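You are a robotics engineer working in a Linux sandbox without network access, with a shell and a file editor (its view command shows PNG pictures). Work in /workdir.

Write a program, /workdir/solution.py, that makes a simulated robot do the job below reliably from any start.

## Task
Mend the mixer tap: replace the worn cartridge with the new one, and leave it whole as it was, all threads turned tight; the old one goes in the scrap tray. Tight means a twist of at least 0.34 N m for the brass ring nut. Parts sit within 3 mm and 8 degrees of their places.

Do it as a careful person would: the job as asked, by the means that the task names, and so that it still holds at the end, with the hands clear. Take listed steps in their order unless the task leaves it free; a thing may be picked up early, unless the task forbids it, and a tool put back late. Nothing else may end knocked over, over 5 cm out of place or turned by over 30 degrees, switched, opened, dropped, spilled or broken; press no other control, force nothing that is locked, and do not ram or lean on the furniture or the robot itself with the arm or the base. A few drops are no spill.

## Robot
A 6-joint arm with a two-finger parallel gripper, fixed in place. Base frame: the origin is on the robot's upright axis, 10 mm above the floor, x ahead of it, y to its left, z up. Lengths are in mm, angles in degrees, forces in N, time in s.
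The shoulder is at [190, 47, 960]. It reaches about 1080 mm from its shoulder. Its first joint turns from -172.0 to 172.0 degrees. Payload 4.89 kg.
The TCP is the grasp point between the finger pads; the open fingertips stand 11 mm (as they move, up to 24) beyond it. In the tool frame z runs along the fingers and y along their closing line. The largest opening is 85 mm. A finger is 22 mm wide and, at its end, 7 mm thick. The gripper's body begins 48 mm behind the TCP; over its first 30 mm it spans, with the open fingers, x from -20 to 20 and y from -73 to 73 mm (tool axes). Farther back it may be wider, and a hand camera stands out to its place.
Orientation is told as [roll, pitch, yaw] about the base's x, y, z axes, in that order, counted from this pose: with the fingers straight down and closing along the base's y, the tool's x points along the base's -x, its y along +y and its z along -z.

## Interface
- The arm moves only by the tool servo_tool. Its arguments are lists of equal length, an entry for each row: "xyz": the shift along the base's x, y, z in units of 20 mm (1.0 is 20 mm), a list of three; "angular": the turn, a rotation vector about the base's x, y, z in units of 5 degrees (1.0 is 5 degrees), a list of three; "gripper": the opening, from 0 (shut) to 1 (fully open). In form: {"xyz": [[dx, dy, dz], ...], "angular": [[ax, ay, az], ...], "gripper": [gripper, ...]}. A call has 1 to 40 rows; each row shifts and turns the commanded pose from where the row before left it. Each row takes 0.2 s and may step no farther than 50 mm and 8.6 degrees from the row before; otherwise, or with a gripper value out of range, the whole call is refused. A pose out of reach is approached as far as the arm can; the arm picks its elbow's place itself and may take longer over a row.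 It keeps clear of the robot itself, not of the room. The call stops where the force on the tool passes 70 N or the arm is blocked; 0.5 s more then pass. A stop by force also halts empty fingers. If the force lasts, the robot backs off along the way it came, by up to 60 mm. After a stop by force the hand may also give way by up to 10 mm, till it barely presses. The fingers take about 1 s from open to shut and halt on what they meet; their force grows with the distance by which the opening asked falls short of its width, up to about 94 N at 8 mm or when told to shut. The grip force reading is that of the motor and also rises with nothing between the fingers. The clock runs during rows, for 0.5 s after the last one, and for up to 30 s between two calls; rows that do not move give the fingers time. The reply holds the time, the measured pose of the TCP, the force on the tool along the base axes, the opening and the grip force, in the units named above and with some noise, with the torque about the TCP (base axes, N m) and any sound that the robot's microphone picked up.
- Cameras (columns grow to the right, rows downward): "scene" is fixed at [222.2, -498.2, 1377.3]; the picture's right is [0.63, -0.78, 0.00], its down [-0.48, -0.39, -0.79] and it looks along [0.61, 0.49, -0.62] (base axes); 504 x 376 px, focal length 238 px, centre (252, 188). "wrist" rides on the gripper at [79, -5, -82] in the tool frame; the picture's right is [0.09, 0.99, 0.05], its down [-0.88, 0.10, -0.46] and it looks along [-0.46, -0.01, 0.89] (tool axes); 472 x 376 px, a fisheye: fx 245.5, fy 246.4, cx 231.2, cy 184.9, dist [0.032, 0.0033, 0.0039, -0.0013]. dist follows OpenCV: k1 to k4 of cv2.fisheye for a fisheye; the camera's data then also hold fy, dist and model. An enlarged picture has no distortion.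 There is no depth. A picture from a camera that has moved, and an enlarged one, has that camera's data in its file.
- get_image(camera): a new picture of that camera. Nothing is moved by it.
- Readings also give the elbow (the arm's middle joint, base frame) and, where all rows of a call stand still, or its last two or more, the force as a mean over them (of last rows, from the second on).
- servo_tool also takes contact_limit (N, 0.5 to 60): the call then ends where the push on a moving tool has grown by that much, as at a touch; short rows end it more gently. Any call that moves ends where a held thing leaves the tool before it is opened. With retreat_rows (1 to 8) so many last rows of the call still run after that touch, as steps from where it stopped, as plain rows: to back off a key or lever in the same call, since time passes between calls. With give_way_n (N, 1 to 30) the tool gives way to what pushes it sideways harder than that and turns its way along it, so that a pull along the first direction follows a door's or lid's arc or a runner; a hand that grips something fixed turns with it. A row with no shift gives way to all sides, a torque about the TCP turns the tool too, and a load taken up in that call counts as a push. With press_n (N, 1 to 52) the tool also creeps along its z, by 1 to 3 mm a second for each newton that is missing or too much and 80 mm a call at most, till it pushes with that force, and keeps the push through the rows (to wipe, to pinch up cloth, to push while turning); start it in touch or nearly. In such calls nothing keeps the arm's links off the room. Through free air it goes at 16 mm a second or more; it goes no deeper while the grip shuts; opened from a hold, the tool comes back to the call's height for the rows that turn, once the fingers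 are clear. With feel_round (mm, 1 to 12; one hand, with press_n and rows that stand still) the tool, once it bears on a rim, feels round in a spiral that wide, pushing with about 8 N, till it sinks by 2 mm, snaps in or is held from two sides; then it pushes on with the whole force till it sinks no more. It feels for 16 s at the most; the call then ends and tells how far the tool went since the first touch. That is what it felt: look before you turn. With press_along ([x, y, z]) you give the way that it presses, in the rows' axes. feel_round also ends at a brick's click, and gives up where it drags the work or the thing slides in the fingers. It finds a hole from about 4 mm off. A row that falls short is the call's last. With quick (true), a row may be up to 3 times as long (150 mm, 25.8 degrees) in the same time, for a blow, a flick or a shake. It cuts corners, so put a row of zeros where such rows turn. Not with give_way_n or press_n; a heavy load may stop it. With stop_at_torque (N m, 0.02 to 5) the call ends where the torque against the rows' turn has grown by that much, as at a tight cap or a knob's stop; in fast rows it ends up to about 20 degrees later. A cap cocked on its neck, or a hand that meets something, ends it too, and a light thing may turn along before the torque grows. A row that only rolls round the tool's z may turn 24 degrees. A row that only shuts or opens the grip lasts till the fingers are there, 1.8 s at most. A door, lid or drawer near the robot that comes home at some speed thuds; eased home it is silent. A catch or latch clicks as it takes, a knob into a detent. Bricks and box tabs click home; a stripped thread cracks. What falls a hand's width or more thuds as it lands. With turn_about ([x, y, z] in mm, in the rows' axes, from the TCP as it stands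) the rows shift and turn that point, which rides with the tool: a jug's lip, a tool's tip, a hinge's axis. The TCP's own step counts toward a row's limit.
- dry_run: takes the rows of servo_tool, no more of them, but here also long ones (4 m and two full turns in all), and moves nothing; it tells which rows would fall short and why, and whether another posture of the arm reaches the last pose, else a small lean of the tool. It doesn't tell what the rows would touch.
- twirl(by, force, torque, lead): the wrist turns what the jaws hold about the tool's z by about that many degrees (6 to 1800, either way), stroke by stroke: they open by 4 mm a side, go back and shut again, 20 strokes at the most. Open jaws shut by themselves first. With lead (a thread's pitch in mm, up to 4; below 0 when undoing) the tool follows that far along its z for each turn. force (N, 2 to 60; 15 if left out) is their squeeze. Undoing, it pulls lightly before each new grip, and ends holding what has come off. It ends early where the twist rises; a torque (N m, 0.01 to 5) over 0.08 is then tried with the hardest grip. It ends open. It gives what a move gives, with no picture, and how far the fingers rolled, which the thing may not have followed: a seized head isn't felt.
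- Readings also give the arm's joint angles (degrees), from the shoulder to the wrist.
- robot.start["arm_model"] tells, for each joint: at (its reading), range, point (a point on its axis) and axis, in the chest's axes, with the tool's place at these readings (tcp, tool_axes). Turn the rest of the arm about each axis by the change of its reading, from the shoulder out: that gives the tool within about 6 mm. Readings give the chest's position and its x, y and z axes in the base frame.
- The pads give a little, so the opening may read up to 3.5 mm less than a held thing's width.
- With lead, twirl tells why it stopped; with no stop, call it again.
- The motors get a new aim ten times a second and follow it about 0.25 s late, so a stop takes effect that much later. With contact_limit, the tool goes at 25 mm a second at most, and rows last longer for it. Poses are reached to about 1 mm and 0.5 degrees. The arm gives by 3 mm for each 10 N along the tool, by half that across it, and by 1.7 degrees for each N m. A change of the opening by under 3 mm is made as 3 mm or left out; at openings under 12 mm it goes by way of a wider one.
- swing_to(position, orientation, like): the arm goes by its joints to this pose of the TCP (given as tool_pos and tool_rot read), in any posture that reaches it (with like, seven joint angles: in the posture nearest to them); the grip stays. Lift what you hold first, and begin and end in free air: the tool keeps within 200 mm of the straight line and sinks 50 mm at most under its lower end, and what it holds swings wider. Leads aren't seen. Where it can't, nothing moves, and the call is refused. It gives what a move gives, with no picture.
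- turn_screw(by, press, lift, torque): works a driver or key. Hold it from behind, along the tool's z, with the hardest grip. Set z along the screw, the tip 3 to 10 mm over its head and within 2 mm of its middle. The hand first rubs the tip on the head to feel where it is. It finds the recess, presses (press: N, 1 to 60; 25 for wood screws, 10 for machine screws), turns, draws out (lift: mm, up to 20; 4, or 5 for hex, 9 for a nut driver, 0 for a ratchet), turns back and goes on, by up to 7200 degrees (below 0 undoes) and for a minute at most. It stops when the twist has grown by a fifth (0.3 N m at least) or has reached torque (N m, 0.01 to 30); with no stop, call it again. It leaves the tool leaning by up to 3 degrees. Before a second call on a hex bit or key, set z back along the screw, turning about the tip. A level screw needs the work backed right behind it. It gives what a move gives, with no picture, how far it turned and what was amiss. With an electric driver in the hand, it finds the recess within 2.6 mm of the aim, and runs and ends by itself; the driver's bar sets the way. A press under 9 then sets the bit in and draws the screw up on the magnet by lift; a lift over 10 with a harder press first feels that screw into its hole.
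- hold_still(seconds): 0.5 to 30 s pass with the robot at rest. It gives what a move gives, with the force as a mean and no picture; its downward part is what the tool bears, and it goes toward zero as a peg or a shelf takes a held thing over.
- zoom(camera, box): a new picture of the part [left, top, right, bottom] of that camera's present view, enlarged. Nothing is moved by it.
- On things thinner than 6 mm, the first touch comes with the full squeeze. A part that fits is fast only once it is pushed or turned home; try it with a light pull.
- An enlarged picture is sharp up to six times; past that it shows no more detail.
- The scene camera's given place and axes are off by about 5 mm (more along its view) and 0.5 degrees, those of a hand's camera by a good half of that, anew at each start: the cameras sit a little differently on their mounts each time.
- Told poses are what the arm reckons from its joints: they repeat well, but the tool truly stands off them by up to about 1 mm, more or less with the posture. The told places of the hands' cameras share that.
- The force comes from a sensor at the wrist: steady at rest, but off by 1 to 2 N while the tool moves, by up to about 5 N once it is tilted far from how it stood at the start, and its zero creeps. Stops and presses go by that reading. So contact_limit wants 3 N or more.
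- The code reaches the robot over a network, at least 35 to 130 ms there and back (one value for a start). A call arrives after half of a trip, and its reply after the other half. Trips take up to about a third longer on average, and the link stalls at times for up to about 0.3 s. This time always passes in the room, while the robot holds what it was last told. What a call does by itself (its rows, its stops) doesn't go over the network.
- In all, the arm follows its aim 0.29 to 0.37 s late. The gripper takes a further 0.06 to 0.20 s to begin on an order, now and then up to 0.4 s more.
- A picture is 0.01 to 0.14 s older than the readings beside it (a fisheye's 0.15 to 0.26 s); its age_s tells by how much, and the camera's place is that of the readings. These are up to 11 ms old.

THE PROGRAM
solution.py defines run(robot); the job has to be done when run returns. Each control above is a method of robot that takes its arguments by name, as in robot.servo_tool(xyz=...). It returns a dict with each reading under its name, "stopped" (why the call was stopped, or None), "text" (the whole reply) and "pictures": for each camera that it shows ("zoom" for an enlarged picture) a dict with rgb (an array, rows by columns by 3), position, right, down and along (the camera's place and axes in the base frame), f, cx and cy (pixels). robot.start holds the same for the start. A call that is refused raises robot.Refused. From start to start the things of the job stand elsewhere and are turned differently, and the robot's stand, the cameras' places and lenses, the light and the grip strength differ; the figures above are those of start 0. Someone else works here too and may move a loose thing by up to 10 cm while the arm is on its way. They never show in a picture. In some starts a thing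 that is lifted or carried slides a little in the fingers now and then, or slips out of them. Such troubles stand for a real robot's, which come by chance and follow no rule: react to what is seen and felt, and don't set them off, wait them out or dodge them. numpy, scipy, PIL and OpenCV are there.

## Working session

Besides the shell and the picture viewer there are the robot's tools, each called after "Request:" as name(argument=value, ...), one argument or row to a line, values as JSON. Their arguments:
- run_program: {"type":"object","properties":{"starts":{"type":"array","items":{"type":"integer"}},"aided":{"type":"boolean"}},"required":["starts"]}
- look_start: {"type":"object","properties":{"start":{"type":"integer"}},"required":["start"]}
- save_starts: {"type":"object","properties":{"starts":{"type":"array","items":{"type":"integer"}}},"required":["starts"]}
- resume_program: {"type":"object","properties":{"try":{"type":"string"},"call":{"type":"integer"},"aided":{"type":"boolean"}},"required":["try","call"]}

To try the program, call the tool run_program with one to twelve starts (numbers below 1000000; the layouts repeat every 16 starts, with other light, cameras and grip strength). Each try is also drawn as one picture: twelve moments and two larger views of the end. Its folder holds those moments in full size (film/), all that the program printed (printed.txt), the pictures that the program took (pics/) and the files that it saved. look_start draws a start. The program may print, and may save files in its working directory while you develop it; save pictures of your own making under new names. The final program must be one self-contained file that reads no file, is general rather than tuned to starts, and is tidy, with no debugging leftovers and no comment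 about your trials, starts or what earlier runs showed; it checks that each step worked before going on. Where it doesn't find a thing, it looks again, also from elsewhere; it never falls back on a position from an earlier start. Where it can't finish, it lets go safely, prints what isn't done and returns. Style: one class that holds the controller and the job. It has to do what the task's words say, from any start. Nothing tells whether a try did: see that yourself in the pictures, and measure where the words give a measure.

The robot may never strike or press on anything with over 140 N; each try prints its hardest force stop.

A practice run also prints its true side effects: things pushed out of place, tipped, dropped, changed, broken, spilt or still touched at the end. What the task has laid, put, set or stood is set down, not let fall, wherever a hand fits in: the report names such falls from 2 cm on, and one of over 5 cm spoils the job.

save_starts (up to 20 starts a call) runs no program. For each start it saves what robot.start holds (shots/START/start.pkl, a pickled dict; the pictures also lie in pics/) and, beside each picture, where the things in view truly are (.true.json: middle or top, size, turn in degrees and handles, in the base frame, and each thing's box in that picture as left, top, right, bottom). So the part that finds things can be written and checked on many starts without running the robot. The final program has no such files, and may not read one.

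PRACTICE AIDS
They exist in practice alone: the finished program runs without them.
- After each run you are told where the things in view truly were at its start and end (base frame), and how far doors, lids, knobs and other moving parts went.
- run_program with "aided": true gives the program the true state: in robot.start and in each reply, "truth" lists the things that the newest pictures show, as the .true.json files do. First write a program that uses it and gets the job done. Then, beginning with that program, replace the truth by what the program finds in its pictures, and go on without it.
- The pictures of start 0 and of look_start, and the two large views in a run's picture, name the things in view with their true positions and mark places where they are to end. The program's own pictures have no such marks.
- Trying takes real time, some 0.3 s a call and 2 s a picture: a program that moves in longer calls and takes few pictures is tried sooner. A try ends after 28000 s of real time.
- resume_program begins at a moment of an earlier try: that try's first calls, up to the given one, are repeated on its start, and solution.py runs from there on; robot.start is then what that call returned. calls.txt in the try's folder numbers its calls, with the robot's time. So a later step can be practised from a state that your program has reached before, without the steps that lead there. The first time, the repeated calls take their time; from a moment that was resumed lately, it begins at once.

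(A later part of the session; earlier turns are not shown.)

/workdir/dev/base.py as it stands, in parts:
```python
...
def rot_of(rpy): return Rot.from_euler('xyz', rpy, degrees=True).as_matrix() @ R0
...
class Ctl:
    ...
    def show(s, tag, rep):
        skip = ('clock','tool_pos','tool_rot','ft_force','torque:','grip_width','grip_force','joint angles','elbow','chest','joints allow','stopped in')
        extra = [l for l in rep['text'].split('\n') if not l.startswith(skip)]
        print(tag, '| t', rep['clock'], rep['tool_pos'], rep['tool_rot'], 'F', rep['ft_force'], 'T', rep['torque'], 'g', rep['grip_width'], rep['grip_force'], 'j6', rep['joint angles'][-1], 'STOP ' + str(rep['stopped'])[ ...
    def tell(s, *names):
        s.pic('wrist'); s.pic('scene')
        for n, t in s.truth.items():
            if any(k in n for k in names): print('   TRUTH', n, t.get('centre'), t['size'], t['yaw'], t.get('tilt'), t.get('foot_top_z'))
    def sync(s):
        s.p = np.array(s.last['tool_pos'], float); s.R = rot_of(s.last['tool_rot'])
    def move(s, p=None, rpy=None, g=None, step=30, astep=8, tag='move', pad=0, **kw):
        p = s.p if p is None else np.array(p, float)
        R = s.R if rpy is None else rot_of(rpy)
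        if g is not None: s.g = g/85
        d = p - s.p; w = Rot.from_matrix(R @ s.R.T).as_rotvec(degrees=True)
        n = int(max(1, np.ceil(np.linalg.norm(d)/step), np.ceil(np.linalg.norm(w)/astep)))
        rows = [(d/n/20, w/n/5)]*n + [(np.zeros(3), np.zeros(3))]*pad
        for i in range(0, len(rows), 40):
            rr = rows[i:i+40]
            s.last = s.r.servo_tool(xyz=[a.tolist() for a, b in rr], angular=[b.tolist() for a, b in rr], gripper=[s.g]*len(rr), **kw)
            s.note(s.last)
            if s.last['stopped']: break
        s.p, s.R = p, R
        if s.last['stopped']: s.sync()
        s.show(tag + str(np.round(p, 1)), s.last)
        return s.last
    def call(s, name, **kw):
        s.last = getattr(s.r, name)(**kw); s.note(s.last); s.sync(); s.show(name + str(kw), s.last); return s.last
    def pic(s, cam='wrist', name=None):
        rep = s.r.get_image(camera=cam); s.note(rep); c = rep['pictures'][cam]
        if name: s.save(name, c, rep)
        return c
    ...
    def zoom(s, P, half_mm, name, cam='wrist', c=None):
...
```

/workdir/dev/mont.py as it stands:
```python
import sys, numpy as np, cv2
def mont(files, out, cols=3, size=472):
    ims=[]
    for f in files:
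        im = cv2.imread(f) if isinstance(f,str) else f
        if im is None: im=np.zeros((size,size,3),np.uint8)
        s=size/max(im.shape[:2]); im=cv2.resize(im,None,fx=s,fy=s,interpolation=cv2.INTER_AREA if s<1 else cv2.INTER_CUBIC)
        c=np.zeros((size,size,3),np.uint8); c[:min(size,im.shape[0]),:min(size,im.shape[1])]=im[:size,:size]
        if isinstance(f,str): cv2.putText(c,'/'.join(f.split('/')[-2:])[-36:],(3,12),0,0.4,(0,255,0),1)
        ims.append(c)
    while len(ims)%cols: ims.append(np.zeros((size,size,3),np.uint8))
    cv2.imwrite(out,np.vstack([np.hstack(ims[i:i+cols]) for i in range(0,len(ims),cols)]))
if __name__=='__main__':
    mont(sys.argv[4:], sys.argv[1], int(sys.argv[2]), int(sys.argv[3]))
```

```bash
cd /workdir; head -12 runs/007_start0/printed.txt | cut -c1-900
```

```text
twirl{'by': -1800, 'force': 40, 'torque': 1.5, 'lead': -1.5} | t 195.0 [887.8, -179.4, 857.7] [-0.2, -1.1, 28.6] F [0.2, 0.4, 0.3] T [-0.08, 0.02, 0.01] g 67.3 0.0 j6 -50.1  ['mean force: [0.05, 0.42, 0.05]', 'fingers rolled: -547.0', 'strokes: 6']
{'stopped': None, 'clock': 195.0, 'tool_pos': [887.8, -179.4, 857.7], 'tool_rot': [-0.2, -1.1, 28.6], 'ft_force': [0.2, 0.4, 0.3], 'mean force': [0.05, 0.42, 0.05], 'torque': [-0.08, 0.02, 0.01], 'grip_width': 67.3, 'grip_force': 0.0, 'joint angles': [-21.5, 56.1, 0.0, 48.4, 105.4, 89.3, -50.1], 'elbow': [390.9, -123.2, 1197.0], 'chest position': [-0.0, 0.0, 959.8], 'chest axes': [[1.0, 0.0, 0.0], [0.0, 1.0, 0.0], [0.0, 0.0, 1.0]], 'fingers rolled': -547.0, 'strokes': 6}
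   TRUTH brass ring nut [888.0, -180.0, 846.0] [46.0, 46.0, 26.0] 86.0 0 [833.0, 859.0]
move[ 888.3 -179.7  930. ] | t 197.8 [887.7, -179.3, 863.5] [0.3, 0.5, 13.5] F [8.9, -2.6, -2.0] T [-0.14, 0.03, -0.03] g 45.5 86.9 j6 -34.8 STOP stopped in row 10: the force on the tool passed its limit at 80 N (the readings are from after the stop); the  ['stops so far: 1, the hardest at 80 N']
   TRUTH new cartridge [933.0, -264.0, 788.0] [38.0, 34.0, 72.0] -32.0 0 [752.0, 823.0]
   TRUTH brass ring nut [888.0, -180.0, 846.0] [46.0, 46.0, 26.0] 73.0 0 [833.0, 859.0]
   TRUTH worn cartridge [888.0, -180.0, 851.0] [38.0, 34.0, 72.0] -86.0 0 [815.0, 887.0]
move[ 700. -180.  930.] | t 199.2 [886.2, -179.6, 863.7] [0.0, -1.7, 13.7] F [9.8, -2.0, -1.1] T [-0.18, -0.15, 0.01] g 45.5 86.7 j6 -35.4 STOP stopped in row 3: the force on the tool passed its limit at 84 N (the readings are from after the stop); the c ['stops so far: 2, the hardest at 84 N']
move[ 700. -180.  790.] | t 200.3 [871.7, -183.1, 863.2] [-0.4, -4.4, 13.5] F [-33.0, -3.2, -0.3] T [-0.09, 0.18, 0.02] g 44.4 76.3 j6 -36.0 STOP stopped in row 3: the force on the tool passed its limit at 101 N (the readings are from after the stop); the  ['stops so far: 3, the hardest at 101 N']
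move[ 700. -180.  765.] | t 201.8 [871.9, -183.1, 863.3] [-0.4, -3.8, 13.7] F [-1.1, 0.7, -0.6] T [-0.13, -0.06, -0.01] g 44.4 92.1 j6 -36.1 STOP stopped in row 4: the force on the tool changed by as much as was asked; the commanded pose now lies on the ro ['stops so far: 3, the hardest at 101 N']
move[ 871.9 -183.1  863.3] | t 203.2 [871.8, -183.2, 863.3] [-0.4, -3.9, 13.7] F [-0.2, 1.0, -0.4] T [-0.17, -0.05, -0.01] g 69.9 0.0 j6 -36.1  ['mean force: [-0.13, 0.82, -0.34]', 'stops so far: 3, the hardest at 101 N']
move[ 700. -180.  850.] | t 205.2 [700.9, -179.6, 849.6] [-0.5, -4.0, 13.7] F [0.1, 0.5, -0.3] T [-0.08, 0.02, 0.02] g 69.9 0.1 j6 -41.7  ['stops so far: 3, the hardest at 101 N']
```

```bash
cd /workdir; cat >> dev/base.py <<'EOF'
def roll(c, deg, dz=0, step=20, **kw):
    n = int(np.ceil(abs(deg)/step))
    ax = -c.R[:, 2]
    c.last = c.r.servo_tool(xyz=[[0, 0, dz/n/20]]*n, angular=[(ax*deg/n/5).tolist()]*n, gripper=[c.g]*n, **kw)
    c.p = c.p + [0, 0, dz]; c.R = Rot.from_rotvec(ax*deg, degrees=True).as_matrix() @ c.R
    if c.last['stopped']: c.sync()
    c.show(f'roll {deg}', c.last); return c.last
EOF
cat > dev/e5.py <<'EOF'
def run(robot):
    c = Ctl(robot)
    T = np.array([888.0, -179.7, 844])
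    c.move([T[0], T[1], 855], [0, 0, 4], g=58)
    roll(c, -120)
    for i in range(7):
        c.move(g=0)
        c.move(c.p + [0, 0, 2])
        roll(c, 240, 0.7)
        c.move(pad=2)
        c.tell('nut')
        if c.last['mean force'][2] > -2.5:
            r = c.move(c.p + [0, 0, 4], contact_limit=8)
            if not r['stopped'] and r['ft_force'][2] > -3: break
        c.move(c.p + [0, 0, -2])
        c.move(g=58)
        roll(c, -240)
EOF
cat dev/base.py dev/e5.py > solution.py
```

```text
(no output)
```

Request:
resume_program(
  try="runs/006_start0",
  call=50,
  aided=true,
)

```text
start 0: the program ran to its end; ended at 136 s after 9 calls; force stops 0; side effects: tp nut is still touched; picture: runs/008_start0/film.png
truly, at the start (base frame, mm): new cartridge middle [933.0, -264.0, 788.0], turned -32.0 degrees; chrome dome middle [888.0, -180.0, 844.0], turned -86.0 degrees; tap lever middle [857.0, -182.0, 883.0], turned -86.0 degrees; scrap top [815.0, 5.0, 756.0], turned -78.0 degrees
truly, at the end (base frame, mm): new cartridge middle [933.0, -264.0, 788.0], turned -32.0 degrees; brass ring nut middle [888.0, -180.0, 852.0], turned 155.0 degrees; chrome dome middle [735.0, -92.0, 771.0], turned -86.0 degrees; tap lever middle [708.0, -283.0, 768.0], turned -86.0 degrees; worn cartridge middle [888.0, -180.0, 851.0], turned -86.0 degrees; scrap top [815.0, 5.0, 756.0], turned -78.0 degrees; scrap tray middle [815.0, 5.0, 766.0], turned -78.0 degrees; leaflet middle [1138.0, -80.0, 870.0], turned -93.0 degrees; toilet brush middle [1041.0, -400.0, 936.0], turned -125.0 degrees
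move[ 888.  -179.7  855. ] | t 124.9 [888.3, -180.2, 855.2] [0.0, -0.1, 3.8] F [-0.1, 0.4, -0.1] T [-0.07, -0.03, 0.03] g 57.7 0.1 j6 -25.2  
roll -120 | t 126.9 [888.4, -180.2, 855.2] [-0.1, -0.1, -116.1] F [-0.4, 0.7, 0.1] T [-0.1, -0.05, 0.01] g 57.7 0.1 j6 94.8  
move[ 888.  -179.7  855. ] | t 129.1 [887.5, -179.9, 855.5] [-0.2, -0.1, -116.1] F [-0.5, 0.7, 0.0] T [-0.1, -0.04, -0.01] g 45.5 87.2 j6 94.8  ['mean force: [-0.82, 0.73, 0.09]']
move[ 888.  -179.7  857. ] | t 130.1 [887.5, -179.9, 855.5] [-0.2, -0.1, -116.2] F [0.2, 0.4, -2.7] T [-0.11, 0.0, -0.01] g 45.5 88.0 j6 94.8  
roll 240 | t 133.3 [888.1, -179.7, 858.8] [-0.1, 0.1, 123.8] F [-0.3, 1.6, -0.1] T [-0.12, 0.04, 0.01] g 45.5 87.4 j6 -145.2  
move[ 888.  -179.7  857.7] | t 134.7 [888.0, -179.7, 858.4] [0.0, 0.1, 123.9] F [-0.2, 0.8, -0.6] T [-0.09, 0.0, 0.01] g 45.5 88.3 j6 -145.2  ['mean force: [-0.18, 1.14, -0.56]']
   TRUTH brass ring nut [888.0, -180.0, 848.0] [46.0, 46.0, 26.0] 155.0 0 [835.0, 861.0]
move[ 888.  -179.7  861.7] | t 135.9 [887.8, -179.6, 862.1] [0.0, 0.1, 123.9] F [0.1, 0.3, -0.7] T [-0.06, 0.03, 0.03] g 45.5 88.1 j6 -145.2
```

```bash
cd /workdir; tail -1 runs/008_start0/calls.txt
python3 - <<'EOF'
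s=open('/workdir/dev/base.py').read()
s=s.replace("        s.show(tag + str(np.round(p, 1)), s.last)\n","        s.show(tag + str(np.round(p, 1)), s.last)\n        if s.last['stopped'] and 'passed its limit' in s.last['stopped']: raise RuntimeError('force stop')\n")
open('/workdir/dev/base.py','w').write(s)
EOF
cat > dev/e6.py <<'EOF'
def run(robot):
    c = Ctl(robot)
    T = np.array([888.0, -179.7, 844])
    c.g = 0
    c.move([T[0], T[1], 930], step=6)
    c.move(rpy=[0, 0, 4])
    c.pic(name='held_nut')
    c.move([700, -180, 930])
    c.move([700, -180, 790])
    c.move([700, -180, 765], contact_limit=4, step=2)
    c.move(g=70)
    c.move([700, -180, 850])
    c.zoom([700,-180,770], 50, 'nut_t')
    c.move([700, -180, 920])
    c.move([T[0], T[1], 920], g=60)
    c.zoom(T, 50, 'old')
    c.zoom(T + [0, 0, 10], 60, 'sc_old', 'scene')
    c.move([T[0], T[1], 875])
    c.move(g=0)
    for i in range(4):
        c.move(c.p + [0, 0, 2], pad=2)
    c.move([T[0], T[1], 930], step=8)
    c.pic(name='held_old')
    c.zoom(T + [0, 0, 30], 80, 'sc_old2', 'scene')
    c.tell('nut', 'cart')
    c.move([815, 5, 930])
    c.move([815, 5, 830])
    c.move([815, 5, 800], contact_limit=4, step=2)
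    c.move(g=50)
    c.move([815, 5, 900])
    c.move([T[0], T[1], 900], g=85)
    c.zoom(T + [0, 0, -10], 40, 'seat')
    c.move([T[0]+70, T[1]+10, 880], g=85)
    c.zoom(T + [0, 0, -10], 40, 'seat2')
    c.tell('nut', 'cart')
EOF
cat dev/base.py dev/e6.py > solution.py
```

```text
59 135.9 s servo_tool
```

Request:
resume_program(
  try="runs/008_start0",
  call=59,
  aided=true,
)

```text
start 0: the program ran to its end; ended at 182 s after 41 calls; force stops 0; side effects: none; picture: runs/009_start0/film.png
truly, at the start (base frame, mm): new cartridge middle [933.0, -264.0, 788.0], turned -32.0 degrees; chrome dome middle [888.0, -180.0, 844.0], turned -86.0 degrees; tap lever middle [857.0, -182.0, 883.0], turned -86.0 degrees; scrap top [815.0, 5.0, 756.0], turned -78.0 degrees
truly, at the end (base frame, mm): new cartridge middle [933.0, -264.0, 788.0], turned -32.0 degrees; brass ring nut middle [700.0, -181.0, 765.0], turned 35.0 degrees; chrome dome middle [735.0, -92.0, 771.0], turned -86.0 degrees; tap lever middle [708.0, -283.0, 768.0], turned -86.0 degrees; worn cartridge middle [815.0, 4.0, 792.0], turned -86.0 degrees; scrap top [815.0, 5.0, 756.0], turned -78.0 degrees; leaflet middle [1138.0, -80.0, 870.0], turned -93.0 degrees; toilet brush middle [1041.0, -400.0, 936.0], turned -125.0 degrees; scrap tray middle [815.0, 5.0, 766.0], turned -78.0 degrees; enamel toothpaste tube middle [1148.0, 220.0, 829.0], turned -65.0 degrees
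-0.15, 1.17, 0.64]']
move[ 888.  -179.7  877. ] | t 161.9 [888.2, -179.4, 874.7] [0.0, -0.1, 4.1] F [0.0, 0.5, -5.3] T [-0.03, 0.0, 0.03] g 24.1 93.8 j6 -25.5  ['mean force: [0.07, 0.63, -3.88]']
move[ 888.  -179.7  879. ] | t 163.3 [888.2, -179.4, 875.8] [-0.1, 0.0, 4.1] F [-0.5, 0.5, -7.8] T [-0.07, 0.02, 0.02] g 24.1 94.0 j6 -25.4  ['mean force: [-0.42, 0.31, -7.99]']
move[ 888.  -179.7  881. ] | t 164.7 [888.5, -179.5, 878.2] [-0.1, 0.0, 4.1] F [-0.3, 0.1, -8.6] T [-0.03, -0.02, 0.02] g 24.1 94.0 j6 -25.4  ['mean force: [-0.31, 0.32, -8.46]']
move[ 888.  -179.7  883. ] | t 166.1 [888.6, -179.4, 879.9] [-0.1, 0.0, 4.1] F [-0.7, 0.3, -8.4] T [-0.04, -0.05, 0.02] g 24.1 94.2 j6 -25.4  ['mean force: [-0.37, 0.48, -8.6]']
move[ 888.  -179.7  930. ] | t 168.1 [888.6, -179.6, 929.4] [-0.1, -0.1, 4.1] F [-0.2, 0.7, -1.3] T [-0.12, -0.04, -0.01] g 24.1 93.8 j6 -25.4  
   TRUTH new cartridge [933.0, -264.0, 788.0] [38.0, 34.0, 72.0] -32.0 0 [752.0, 823.0]
   TRUTH brass ring nut [700.0, -181.0, 765.0] [46.0, 46.0, 26.0] 35.0 0 [752.0, 777.0]
   TRUTH worn cartridge [888.0, -180.0, 906.0] [38.0, 34.0, 72.0] -86.0 0 [870.0, 942.0]
move[815.   5. 930.] | t 170.8 [815.0, 4.8, 929.1] [-0.1, -0.1, 4.1] F [-0.2, -0.3, -0.1] T [0.03, -0.04, 0.01] g 24.1 93.5 j6 -13.9  
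move[815.   5. 830.] | t 172.4 [816.0, 4.5, 829.6] [-0.1, -0.1, 4.1] F [-0.2, 0.4, -0.4] T [-0.07, -0.02, 0.03] g 24.1 94.4 j6 -14.0  
move[815.   5. 800.] | t 175.0 [815.6, 4.6, 815.4] [-0.1, -0.1, 4.1] F [0.4, 0.0, 0.7] T [-0.01, 0.0, 0.02] g 24.1 93.3 j6 -14.0 STOP stopped in row 10: the force on the tool changed by as much as was asked; the commanded pose now lies on the r 
move[815.6   4.6 815.4] | t 176.6 [815.6, 4.5, 815.4] [-0.1, -0.1, 4.1] F [0.2, 0.2, 0.4] T [-0.04, 0.03, 0.03] g 49.6 0.2 j6 -14.0  ['mean force: [0.21, 0.19, 0.39]']
move[815.   5. 900.] | t 178.0 [814.9, 5.8, 900.0] [-0.1, -0.1, 4.1] F [0.0, 0.1, -0.3] T [-0.04, -0.02, 0.0] g 50.0 0.2 j6 -13.9  
move[ 888.  -179.7  900. ] | t 180.2 [887.8, -179.1, 900.1] [0.0, -0.1, 4.1] F [0.2, 1.3, -0.1] T [-0.22, 0.04, 0.01] g 85.1 0.1 j6 -25.5  
move[ 958.  -169.7  880. ] | t 181.8 [956.2, -168.8, 878.7] [-0.2, -0.2, 4.1] F [0.3, 0.7, -0.1] T [-0.11, 0.02, 0.02] g 85.1 0.0 j6 -23.2  
   TRUTH new cartridge [933.0, -264.0, 788.0] [38.0, 34.0, 72.0] -32.0 0 [752.0, 823.0]
   TRUTH brass ring nut [700.0, -181.0, 765.0] [46.0, 46.0, 26.0] 35.0 0 [752.0, 777.0]
   TRUTH worn cartridge [815.0, 4.0, 792.0] [38.0, 34.0, 72.0] -86.0 0 [756.0, 828.0]
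```

```bash
cd /workdir; d=runs/009_start0; tail -1 $d/calls.txt; python3 dev/mont.py pics/m.png 4 440 runs/005_start0/{lev,dome}.png runs/006_start0/{dome_t,nut}.png $d/{nut_t,old,sc_old,sc_old2,seat,seat2,held_nut,held_old}.png
```

```text
100 182.2 s get_image
```

View /workdir/pics/m.png

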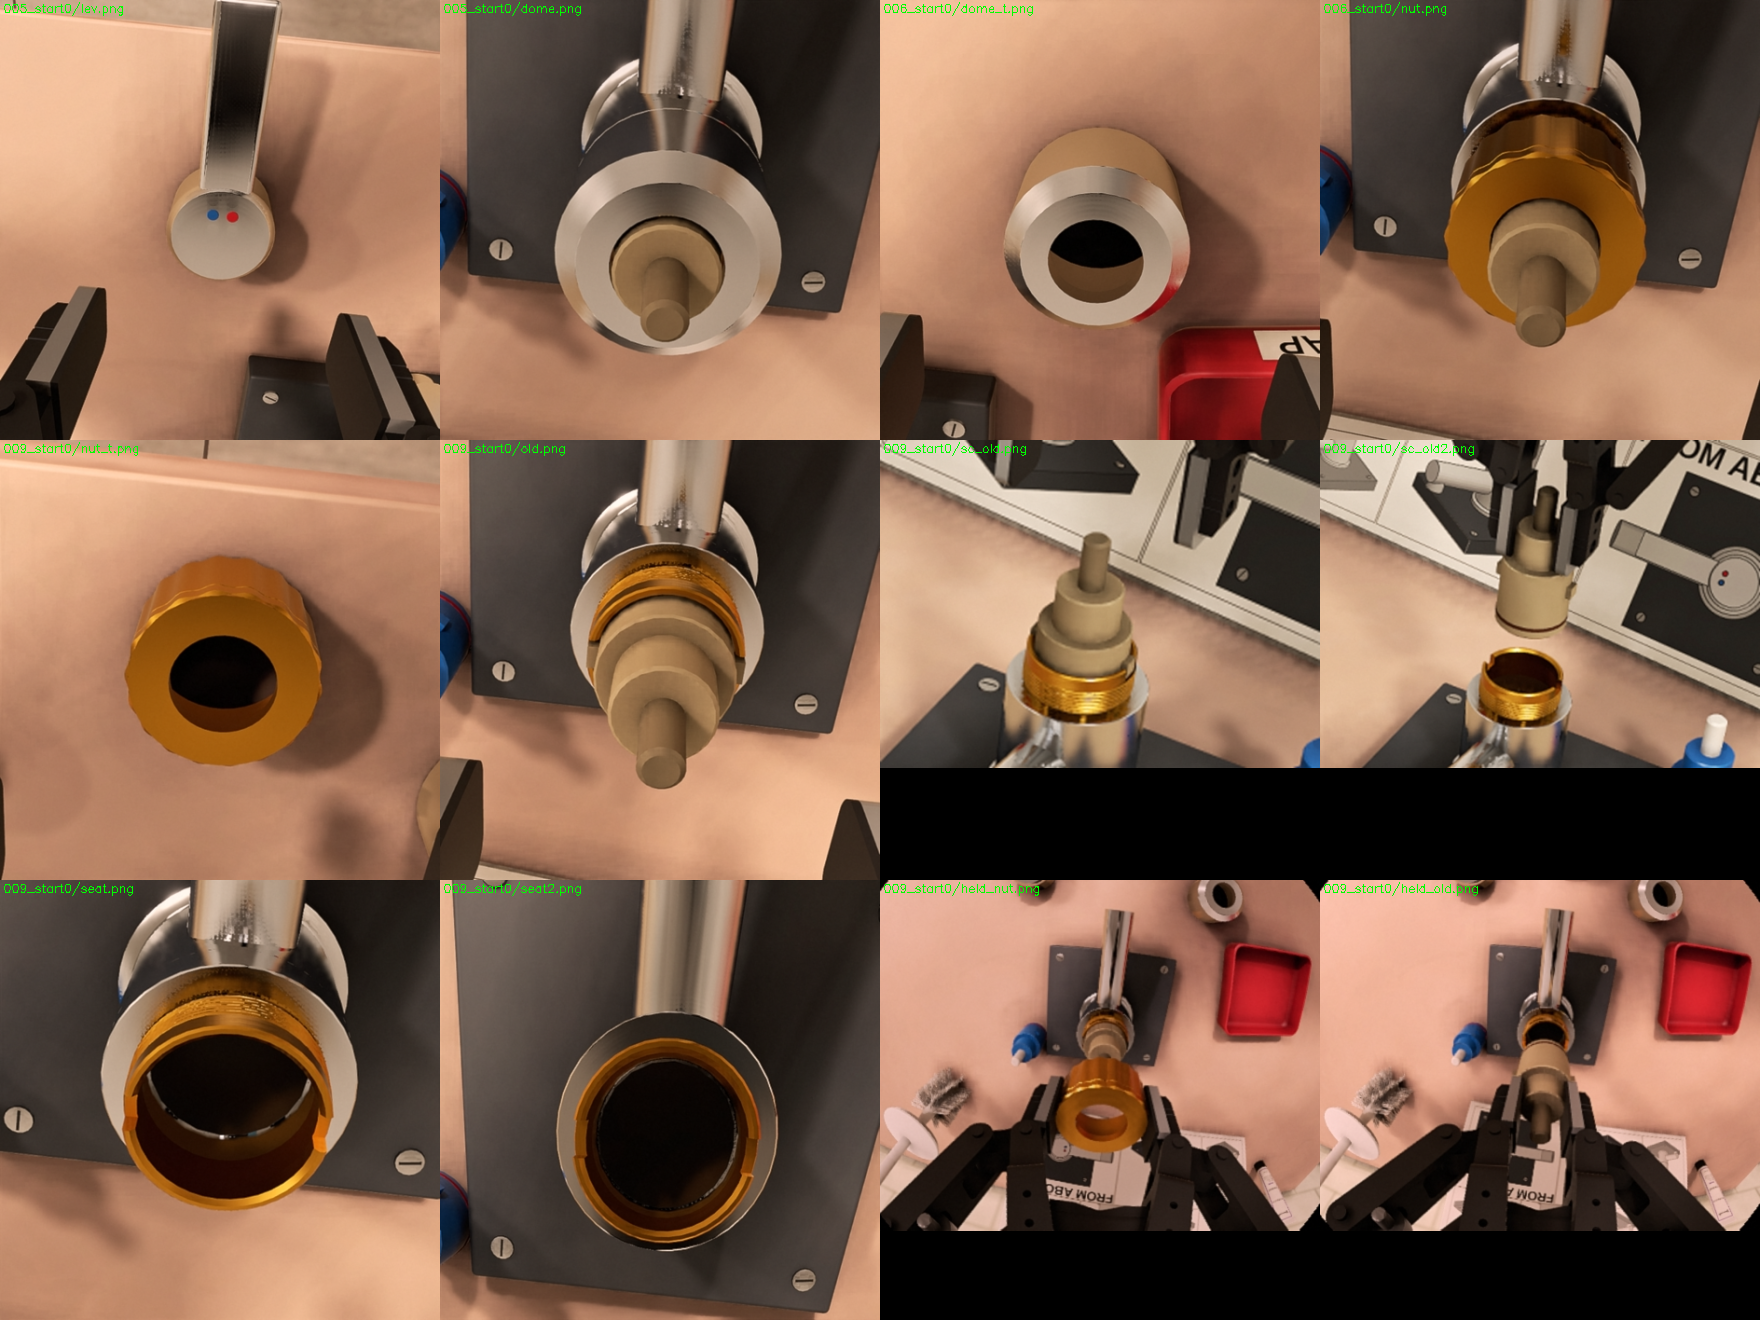

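```bash
cd /workdir; cat > dev/e7.py <<'EOF'
def run(robot):
    c = Ctl(robot)
    T = np.array([888.0, -179.7, 844]); N = np.array([933, -264, 788.])
    w = c.pic()
    off = c.R.T @ (w['position'] - c.p); print('cam in tool', off)
    def cam_at(P, rpy):
        c.move(np.array(P) - rot_of(rpy) @ off, rpy)
    c.move(c.p + [0, 0, 60])
    cam_at([T[0], T[1], 945], [0, 0, 4])
    c.zoom(T + [0, 0, -5], 26, 'seat')
    c.move(c.p + [0, 0, 60])
    cam_at([N[0], N[1], 1000], [0, 0, -122])
    cam_at([N[0], N[1], 930], [0, 0, -122])
    c.zoom(N, 26, 'top')
    c.move([N[0], N[1], 880])
    c.zoom(N, 40, 'a')
    c.move([N[0], N[1], 880], [0, 0, -32])
    c.zoom(N, 40, 'b')
    c.move([N[0], N[1], 880], [0, 0, 58])
    c.zoom(N, 40, 'c')
    c.move([N[0], N[1], 880], [0, 0, 138])
    c.zoom(N, 40, 'd')
    c.move([N[0], N[1], 880], [0, 0, 58])
EOF
cat dev/base.py dev/e7.py > solution.py
```

```text
(no output)
```

Request:
resume_program(
  try="runs/009_start0",
  call=100,
  aided=true,
)

```text
start 0: the program ran to its end; ended at 206 s after 23 calls; force stops 0; side effects: the hand isn't clear of tp cartridge; picture: runs/010_start0/film.png
truly, at the start (base frame, mm): new cartridge middle [933.0, -264.0, 788.0], turned -32.0 degrees; chrome dome middle [888.0, -180.0, 844.0], turned -86.0 degrees; tap lever middle [857.0, -182.0, 883.0], turned -86.0 degrees; scrap top [815.0, 5.0, 756.0], turned -78.0 degrees
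truly, at the end (base frame, mm): new cartridge middle [931.0, -268.0, 788.0], turned -30.0 degrees; brass ring nut middle [700.0, -181.0, 765.0], turned 35.0 degrees; chrome dome middle [735.0, -92.0, 771.0], turned -86.0 degrees; tap lever middle [708.0, -283.0, 768.0], turned -86.0 degrees; toilet brush middle [1041.0, -400.0, 936.0], turned -125.0 degrees; leaflet middle [1138.0, -80.0, 870.0], turned -93.0 degrees; scrap tray middle [815.0, 5.0, 766.0], turned -78.0 degrees
cam in tool [ 78.74619836  -4.70266827 -80.96728448]
move[ 956.  -168.8  939.3] | t 183.4 [956.0, -168.9, 879.5] [-0.1, -0.2, 4.1] F [0.1, 0.7, 0.0] T [-0.11, 0.01, 0.01] g 85.1 0.1 j6 -23.3  ['out of reach, approached as far as the arm can: row 1 (row 1: joint 3 at its end (1 is at the shoulder); short by 30.0 mm and 0.0 degrees)']
move[ 966.2 -169.5  864. ] | t 184.8 [966.4, -170.0, 804.4] [-0.1, -0.1, 4.1] F [-0.3, 0.2, -0.2] T [-0.04, -0.05, 0.01] g 85.1 0.1 j6 -23.1  
move[ 966.2 -169.5  924. ] | t 186.2 [964.5, -169.5, 833.9] [-0.2, -0.4, 4.1] F [0.3, 0.7, -0.2] T [-0.11, 0.04, 0.01] g 85.1 0.1 j6 -23.1  ['out of reach, approached as far as the arm can: row 2 (row 2: joint 3 at its end (1 is at the shoulder); short by 30.0 mm and 0.0 degrees)']
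move[ 895.3 -333.3  919. ] | t 190.2 [893.9, -332.5, 829.6] [0.2, -0.2, -122.1] F [0.2, 0.7, -0.3] T [-0.1, 0.02, 0.0] g 85.1 0.0 j6 91.8  
move[ 895.3 -333.3  849. ] | t 191.6 [893.9, -332.8, 762.6] [0.0, -0.2, -122.0] F [-0.3, 0.8, 5.7] T [0.02, 0.13, 0.01] g 85.1 0.7 j6 91.7  
move[ 933. -264.  880.] | t 193.2 [931.3, -263.3, 789.5] [0.2, -0.4, -122.0] F [0.1, -0.2, -0.1] T [0.01, -0.01, 0.01] g 85.1 0.0 j6 96.8  
move[ 933. -264.  880.] | t 196.6 [931.5, -263.4, 789.8] [0.1, -0.5, -32.1] F [0.4, 0.2, 0.2] T [-0.04, 0.05, 0.01] g 85.1 0.2 j6 6.8  
move[ 933. -264.  880.] | t 200.1 [931.5, -263.6, 790.1] [0.2, -0.7, 57.9] F [-0.3, 0.2, -0.2] T [-0.07, -0.03, 0.0] g 85.1 0.1 j6 -83.3  
move[ 933. -264.  880.] | t 203.1 [931.7, -263.4, 790.3] [0.0, -0.7, 138.0] F [0.1, 0.6, -0.1] T [-0.11, 0.0, 0.01] g 85.1 0.2 j6 -163.3  
move[ 933. -264.  880.] | t 206.1 [931.5, -263.7, 790.0] [0.1, -0.7, 57.9] F [0.0, 0.4, -0.3] T [-0.08, -0.02, 0.0] g 85.1 0.1 j6 -83.4
```

```bash
cd /workdir; d=runs/010_start0; tail -1 $d/calls.txt; python3 dev/mont.py pics/m.png 3 520 $d/{seat,top,a,b,c,d}.png
```

```text
123 206.1 s servo_tool
```

View /workdir/pics/m.png

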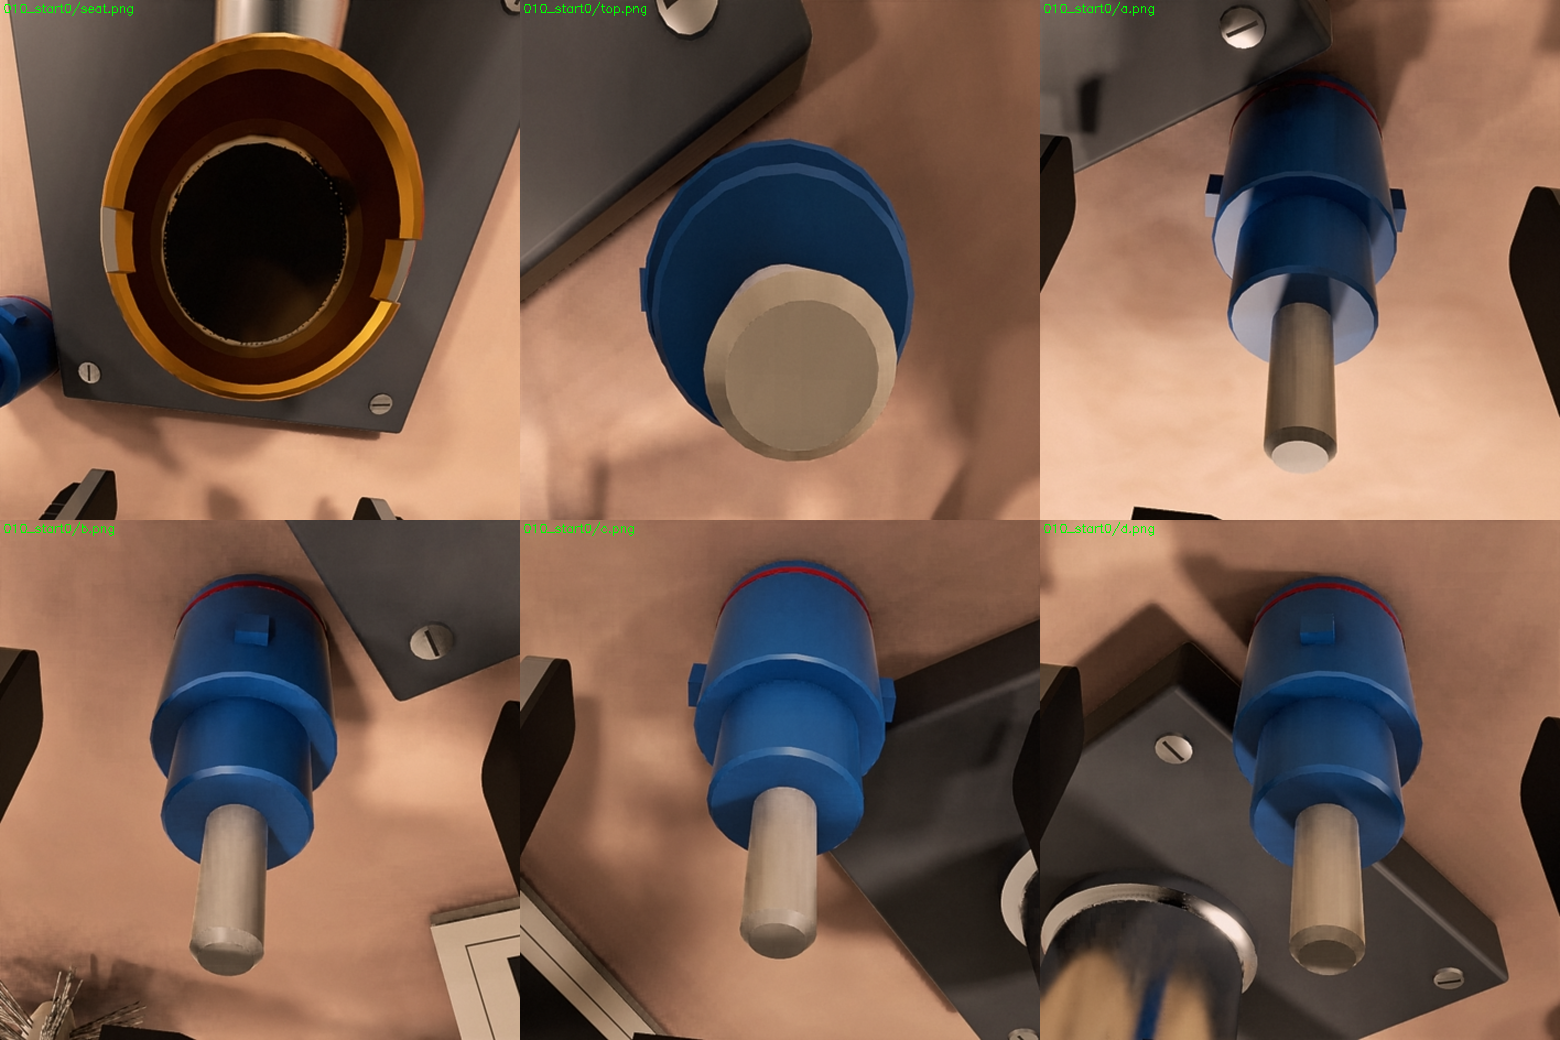

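```bash
cd /workdir; cat > dev/e8.py <<'EOF'
def run(robot):
    c = Ctl(robot)
    T = np.array([888.0, -179.7, 844]); N = np.array([933, -264, 788.])
    c.move([900, -230, 890], [0, 0, 58], g=50)
    c.move([N[0], N[1], 860])
    c.move([N[0], N[1], 812])
    c.move(g=0)
    c.move([N[0]-10, N[1], 880])
    c.move([N[0]-40, N[1], 915])
    c.move([T[0], T[1], 915], [0, 0, 4])
    c.tell('new')
    c.move([T[0], T[1], 870], step=2, contact_limit=4)
    for i in range(4):
        c.move([T[0], T[1], 870], step=2, contact_limit=10)
    c.tell('new')
    c.move(g=50)
    c.move([T[0], T[1], 920], g=70)
    c.tell('new')
    c.move([700, -181, 920], [0, 0, 120])
    c.move([700, -181, 775])
    c.move(g=0)
    c.move([700, -181, 925])
    c.move([T[0], T[1], 925])
    c.move([T[0], T[1], 850], step=3, contact_limit=4)
    c.move([T[0], T[1], c.p[2] - 2])
    c.tell('nut')
    for i in range(6):
        r = roll(c, -240, -0.8, step=12, stop_at_torque=0.3)
        c.tell('nut')
        if r['stopped']: break
        c.move(g=58)
        roll(c, 240)
        c.move(g=0)
    for i in range(6):
        roll(c, -1)
EOF
cat dev/base.py dev/e8.py > solution.py
```

```text
(no output)
```

Request:
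resume_program(
  try="runs/009_start0",
  call=100,
  aided=true,
)

```text
start 0: the program ran to its end; ended at 272 s after 56 calls; force stops 0; side effects: tp nut is still touched; picture: runs/011_start0/film.png
truly, at the start (base frame, mm): new cartridge middle [933.0, -264.0, 788.0], turned -32.0 degrees; chrome dome middle [888.0, -180.0, 844.0], turned -86.0 degrees; tap lever middle [857.0, -182.0, 883.0], turned -86.0 degrees; scrap top [815.0, 5.0, 756.0], turned -78.0 degrees
truly, at the end (base frame, mm): new cartridge middle [888.0, -180.0, 851.0], turned -86.0 degrees; brass ring nut middle [888.0, -180.0, 842.0], turned -152.0 degrees; chrome dome middle [735.0, -92.0, 771.0], turned -86.0 degrees; tap lever middle [708.0, -283.0, 768.0], turned -86.0 degrees; worn cartridge middle [815.0, 4.0, 792.0], turned -86.0 degrees; scrap top [815.0, 5.0, 756.0], turned -78.0 degrees; scrap tray middle [815.0, 5.0, 766.0], turned -78.0 degrees; leaflet middle [1138.0, -80.0, 870.0], turned -93.0 degrees; toilet brush middle [1041.0, -400.0, 936.0], turned -125.0 degrees
 45.1 88.9 j6 -141.3  ['mean force: [-2.59, -0.17, 1.25]']
roll -240 | t 242.3 [887.6, -179.2, 853.7] [-0.1, 0.2, -119.9] F [-9.1, 0.1, 1.8] T [0.07, -0.58, 0.04] g 45.1 88.7 j6 98.5  
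   TRUTH brass ring nut [888.0, -180.0, 844.0] [46.0, 46.0, 26.0] -85.0 0 [831.0, 857.0]
move[ 888.  -179.7  852.1] | t 245.2 [887.6, -179.2, 853.7] [-0.1, 0.1, -120.0] F [-0.1, 0.1, 0.4] T [-0.01, -0.02, 0.03] g 58.5 0.2 j6 98.7  ['mean force: [-0.06, 0.37, 0.07]']
roll 240 | t 248.5 [889.4, -179.1, 854.0] [0.1, -0.2, 120.2] F [-0.1, 0.1, 0.0] T [-0.03, -0.05, 0.02] g 58.5 0.1 j6 -141.5  
move[ 888.  -179.7  852.1] | t 250.3 [888.2, -179.6, 854.5] [0.3, -0.2, 120.0] F [-2.0, -1.9, 1.6] T [-0.68, 0.16, 0.01] g 45.9 88.9 j6 -141.3  ['mean force: [-1.89, -0.59, 1.14]']
roll -240 | t 255.1 [887.9, -179.0, 853.6] [0.3, 0.2, -119.9] F [-7.1, -0.1, 0.0] T [0.08, -0.14, 0.04] g 45.9 89.3 j6 98.6  
   TRUTH brass ring nut [888.0, -180.0, 843.0] [46.0, 46.0, 26.0] 35.0 0 [830.0, 856.0]
move[ 888.  -179.7  851.3] | t 257.1 [887.8, -178.9, 853.6] [0.3, 0.2, -120.1] F [0.4, 0.7, 0.3] T [-0.14, 0.03, 0.01] g 58.5 0.5 j6 98.8  ['mean force: [0.01, 0.38, 0.08]']
roll 240 | t 260.3 [889.1, -178.6, 854.0] [0.0, 0.1, 120.1] F [-0.1, 0.4, 0.3] T [-0.08, -0.04, 0.01] g 58.5 0.1 j6 -141.3  
move[ 888.  -179.7  851.3] | t 262.1 [888.0, -179.8, 854.1] [0.2, -0.2, 120.1] F [-3.2, -0.4, 1.6] T [0.19, 0.2, -0.01] g 45.5 89.1 j6 -141.4  ['mean force: [-2.17, -0.45, 0.7]']
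roll -240 | t 266.2 [887.5, -179.2, 853.6] [0.2, 0.4, -66.2] F [3.2, -0.1, 0.2] T [-0.44, -0.23, -0.57] g 45.5 88.6 j6 44.8 STOP stopped in row 18: the torque grew by the amount asked; the commanded pose is now the measured one 
   TRUTH brass ring nut [888.0, -180.0, 842.0] [46.0, 46.0, 26.0] -150.0 0 [829.0, 855.0]
roll -1 | t 267.4 [887.5, -179.2, 853.5] [0.1, 0.4, -65.0] F [3.7, 0.5, 0.0] T [-0.62, 0.19, 0.25] g 45.5 88.8 j6 43.6  
roll -1 | t 268.4 [887.5, -179.2, 853.5] [0.0, 0.5, -65.6] F [-5.6, -0.3, 3.8] T [0.44, -0.09, -0.02] g 45.5 88.7 j6 44.1  
roll -1 | t 269.4 [887.5, -179.3, 853.5] [0.0, 0.5, -66.5] F [-3.3, -0.4, 1.1] T [0.5, -0.85, 0.47] g 45.5 88.5 j6 45.1  
roll -1 | t 270.4 [887.5, -179.3, 853.4] [0.1, 0.6, -67.5] F [3.5, 0.0, 0.0] T [-0.55, 0.73, 0.61] g 45.5 89.2 j6 46.0  
roll -1 | t 271.4 [887.5, -179.2, 853.4] [0.1, 0.3, -68.5] F [2.1, 0.5, 0.0] T [-0.57, 1.1, 0.33] g 45.5 88.6 j6 47.1  
roll -1 | t 272.4 [887.5, -179.2, 853.4] [0.0, 0.5, -69.5] F [1.7, -0.2, -0.1] T [0.1, -0.99, 0.61] g 45.5 87.2 j6 48.0
```

```bash
cd /workdir; d=runs/011_start0; tail -1 $d/calls.txt; sed -n 4,36p $d/printed.txt | cut -c1-250
```

```text
156 272.4 s servo_tool
move[ 933. -264.  812.] | t 188.7 [934.4, -264.4, 812.2] [0.2, -0.2, 57.8] F [0.4, 0.5, -0.1] T [-0.09, 0.05, 0.01] g 24.1 93.9 j6 -83.1  ['mean force: [0.3, 0.43, -0.1]']
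move[ 923. -264.  880.] | t 190.0 [924.6, -265.1, 880.4] [0.2, -0.2, 57.8] F [0.1, -0.1, -0.9] T [-0.02, 0.01, 0.02] g 24.1 93.1 j6 -83.4  
move[ 893. -264.  915.] | t 191.2 [894.3, -264.3, 915.3] [0.2, -0.2, 57.8] F [0.5, 0.5, -0.8] T [-0.08, 0.07, 0.03] g 24.1 94.4 j6 -84.2  
move[ 888.  -179.7  915. ] | t 193.4 [889.3, -180.4, 915.1] [0.2, 0.2, 4.0] F [0.3, 0.3, -0.4] T [-0.06, 0.04, 0.0] g 24.1 94.2 j6 -25.4  
   TRUTH new cartridge [889.0, -181.0, 891.0] [38.0, 34.0, 72.0] -86.0 0 [855.0, 927.0]
move[ 888.  -179.7  870. ] | t 196.5 [888.5, -179.8, 898.3] [0.2, 0.3, 4.0] F [-0.6, 0.7, 0.2] T [-0.04, 0.03, 0.02] g 24.1 93.7 j6 -25.4 STOP stopped in row 11: the force on the tool changed by as much as was asked; the commanded pose now lies on th
move[ 888.  -179.7  870. ] | t 199.3 [888.5, -179.7, 885.7] [0.5, 0.7, 4.0] F [-1.6, 2.0, -0.7] T [-0.03, 0.08, 0.01] g 24.1 93.8 j6 -25.4 STOP stopped in row 11: the force on the tool changed by as much as was asked; the commanded pose now lies on t
move[ 888.  -179.7  870. ] | t 200.8 [888.1, -179.9, 883.6] [0.5, 0.3, 4.1] F [-1.9, 2.6, -2.2] T [-0.04, 0.16, 0.03] g 24.1 94.0 j6 -25.5 STOP stopped in row 5: the force on the tool changed by as much as was asked; the commanded pose now lies on th
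move[ 888.  -179.7  870. ] | t 202.5 [888.4, -179.8, 882.8] [0.4, 0.5, 4.1] F [-2.5, 2.4, -0.3] T [-0.02, 0.08, 0.0] g 24.1 94.0 j6 -25.5 STOP stopped in row 5: the force on the tool changed by as much as was asked; the commanded pose now lies on the
move[ 888.  -179.7  870. ] | t 205.0 [888.1, -179.9, 875.5] [0.2, 0.2, 4.1] F [-2.9, 2.9, 0.4] T [-0.02, 0.03, 0.04] g 24.1 94.0 j6 -25.5 STOP stopped in row 7: the force on the tool changed by as much as was asked; the commanded pose now lies on the
   TRUTH new cartridge [888.0, -180.0, 851.0] [38.0, 34.0, 72.0] -86.0 0 [815.0, 887.0]
move[ 888.1 -179.9  875.5] | t 206.6 [888.8, -180.5, 875.7] [0.2, 0.2, 4.1] F [0.3, 0.7, 0.0] T [-0.12, 0.04, 0.0] g 50.0 0.1 j6 -25.5  ['mean force: [-0.3, 0.96, 0.31]']
move[ 888.  -179.7  920. ] | t 207.8 [888.8, -180.4, 919.3] [0.1, 0.1, 4.1] F [0.2, 0.6, -0.5] T [-0.11, 0.03, 0.0] g 69.9 0.3 j6 -25.5  
   TRUTH new cartridge [888.0, -180.0, 851.0] [38.0, 34.0, 72.0] -86.0 1 [815.0, 887.0]
move[ 700. -181.  920.] | t 211.8 [701.5, -181.7, 919.4] [-0.1, 0.0, 120.0] F [0.4, 0.4, -0.2] T [-0.07, 0.05, 0.0] g 69.9 0.1 j6 -147.4  
move[ 700. -181.  775.] | t 213.6 [701.5, -181.2, 775.0] [0.1, 0.0, 120.0] F [0.4, 0.5, 0.1] T [-0.08, 0.04, 0.02] g 69.9 0.0 j6 -147.4  
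move[ 700. -181.  775.] | t 215.4 [701.4, -181.1, 774.9] [0.1, 0.0, 120.0] F [0.1, 0.3, 0.4] T [-0.04, -0.03, 0.02] g 45.5 87.2 j6 -147.4  ['mean force: [0.34, 0.59, 0.64]']
move[ 700. -181.  925.] | t 217.2 [701.9, -182.0, 924.8] [0.2, 0.0, 120.0] F [0.1, 0.1, -1.1] T [-0.02, 0.0, 0.0] g 45.5 87.1 j6 -147.4  
move[ 888.  -179.7  925. ] | t 219.4 [889.3, -180.0, 924.3] [-0.1, -0.2, 120.0] F [-0.2, 0.8, -0.9] T [-0.15, -0.06, 0.01] g 45.5 87.5 j6 -141.4  
move[ 888.  -179.7  850. ] | t 225.0 [888.7, -181.1, 855.7] [0.2, -0.2, 120.0] F [-3.4, -1.0, 1.3] T [-0.13, -0.02, 0.03] g 45.5 87.3 j6 -141.4 STOP stopped in row 25: the force on the tool changed by as much as was asked; the commanded pose now lies
move[ 888.  -179.7  853.7] | t 226.0 [888.7, -181.0, 855.7] [0.2, -0.2, 120.0] F [-4.0, -3.9, 3.2] T [-0.1, 0.0, 0.05] g 45.5 87.5 j6 -141.4  
   TRUTH brass ring nut [888.0, -180.0, 846.0] [46.0, 46.0, 26.0] 35.0 0 [833.0, 859.0]
roll -240 | t 230.9 [888.7, -178.0, 854.9] [-0.1, 0.4, -119.9] F [-1.1, 3.2, -0.2] T [-0.01, -0.11, 0.04] g 45.5 87.6 j6 98.5  
   TRUTH brass ring nut [888.0, -180.0, 845.0] [46.0, 46.0, 26.0] 155.0 0 [832.0, 858.0]
move[ 888.  -179.7  852.9] | t 232.6 [889.3, -178.5, 853.7] [-0.4, -0.1, -120.0] F [-0.1, 0.5, 0.1] T [-0.11, -0.02, 0.0] g 58.5 0.1 j6 98.8  ['mean force: [-1.55, 1.51, 0.68]']
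roll 240 | t 235.8 [889.5, -178.3, 854.1] [-0.2, -0.2, 119.9] F [0.1, 0.5, -0.2] T [-0.07, 0.01, 0.02] g 58.5 0.1 j6 -141.3  
move[ 888.  -179.7  852.9] | t 237.6 [887.8, -179.7, 854.7] [-0.1, -0.2, 120.0] F [-3.3, -0.1, 2.1] T [-0.08, 0.01, 0.01] g 45.1 88.9 j6 -141.3  ['mean force: [-2.59, -0.17, 1.25]']
roll -240 | t 242.3 [887.6, -179.2, 853.7] [-0.1, 0.2, -119.9] F [-9.1, 0.1, 1.8] T [0.07, -0.58, 0.04] g 45.1 88.7 j6 98.5  
   TRUTH brass ring nut [888.0, -180.0, 844.0] [46.0, 46.0, 26.0] -85.0 0 [831.0, 857.0]
move[ 888.  -179.7  852.1] | t 245.2 [887.6, -179.2, 853.7] [-0.1, 0.1, -120.0] F [-0.1, 0.1, 0.4] T [-0.01, -0.02, 0.03] g 58.5 0.2 j6 98.7  ['mean force: [-0.06, 0.37, 0.07]']
roll 240 | t 248.5 [889.4, -179.1, 854.0] [0.1, -0.2, 120.2] F [-0.1, 0.1, 0.0] T [-0.03, -0.05, 0.02] g 58.5 0.1 j6 -141.5  
move[ 888.  -179.7  852.1] | t 250.3 [888.2, -179.6, 854.5] [0.3, -0.2, 120.0] F [-2.0, -1.9, 1.6] T [-0.68, 0.16, 0.01] g 45.9 88.9 j6 -141.3  ['mean force: [-1.89, -0.59, 1.14]']
roll -240 | t 255.1 [887.9, -179.0, 853.6] [0.3, 0.2, -119.9] F [-7.1, -0.1, 0.0] T [0.08, -0.14, 0.04] g 45.9 89.3 j6 98.6  
```

```bash
cd /workdir; cat > dev/e9.py <<'EOF'
def run(robot):
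    c = Ctl(robot); c.g = 0
    T = np.array([888.0, -179.7, 844])
    show = c.show
    def tq(n=6):
        v = np.array([robot.hold_still(seconds=0.5)['torque'][2] for _ in range(n)])
        r = robot.hold_still(seconds=2)
        print('   tz', v, 'mean', v.mean().round(2), 'long', r['torque'], r['tool_rot'], r['grip_width'], r['grip_force'], [l for l in r['text'].split('\n') if 'heard' in l])
    tq()
    c.show = lambda tag, rep: ('heard' in rep['text']) and show(tag, rep)
    for i in range(8):
        roll(c, -2); tq()
    c.tell('nut')
    for i in range(4):
        roll(c, -10); tq()
    c.tell('nut')
    c.show = show
    c.move(g=70)
    c.move([T[0], T[1], 925])
    c.move([735, -92, 925], [0, 0, 4], g=72)
    c.move([735, -92, 780])
    c.move(g=0)
    c.move([735, -92, 930])
    c.move([T[0], T[1], 930])
    c.move([T[0], T[1], 845], step=3, contact_limit=8)
    for i in range(6):
        c.move([T[0], T[1], c.p[2]-2], pad=2)
    c.tell('dome')
    c.move(g=70)
    c.move([T[0], T[1], 930])
    c.move([739, -281, 930])
    c.move([739, -281, 773.6])
    c.move(g=0)
    c.move([739, -281, 930])
    c.move([T[0], T[1], 930])
    c.move([T[0], T[1], 880], step=3, contact_limit=8)
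    for i in range(6):
        c.move([T[0], T[1], c.p[2]-2], pad=2)
    c.move(g=70)
    c.move([T[0], T[1], 980])
    c.tell('lever', 'dome', 'new')
EOF
cat dev/base.py dev/e9.py > solution.py
```

```text
(no output)
```

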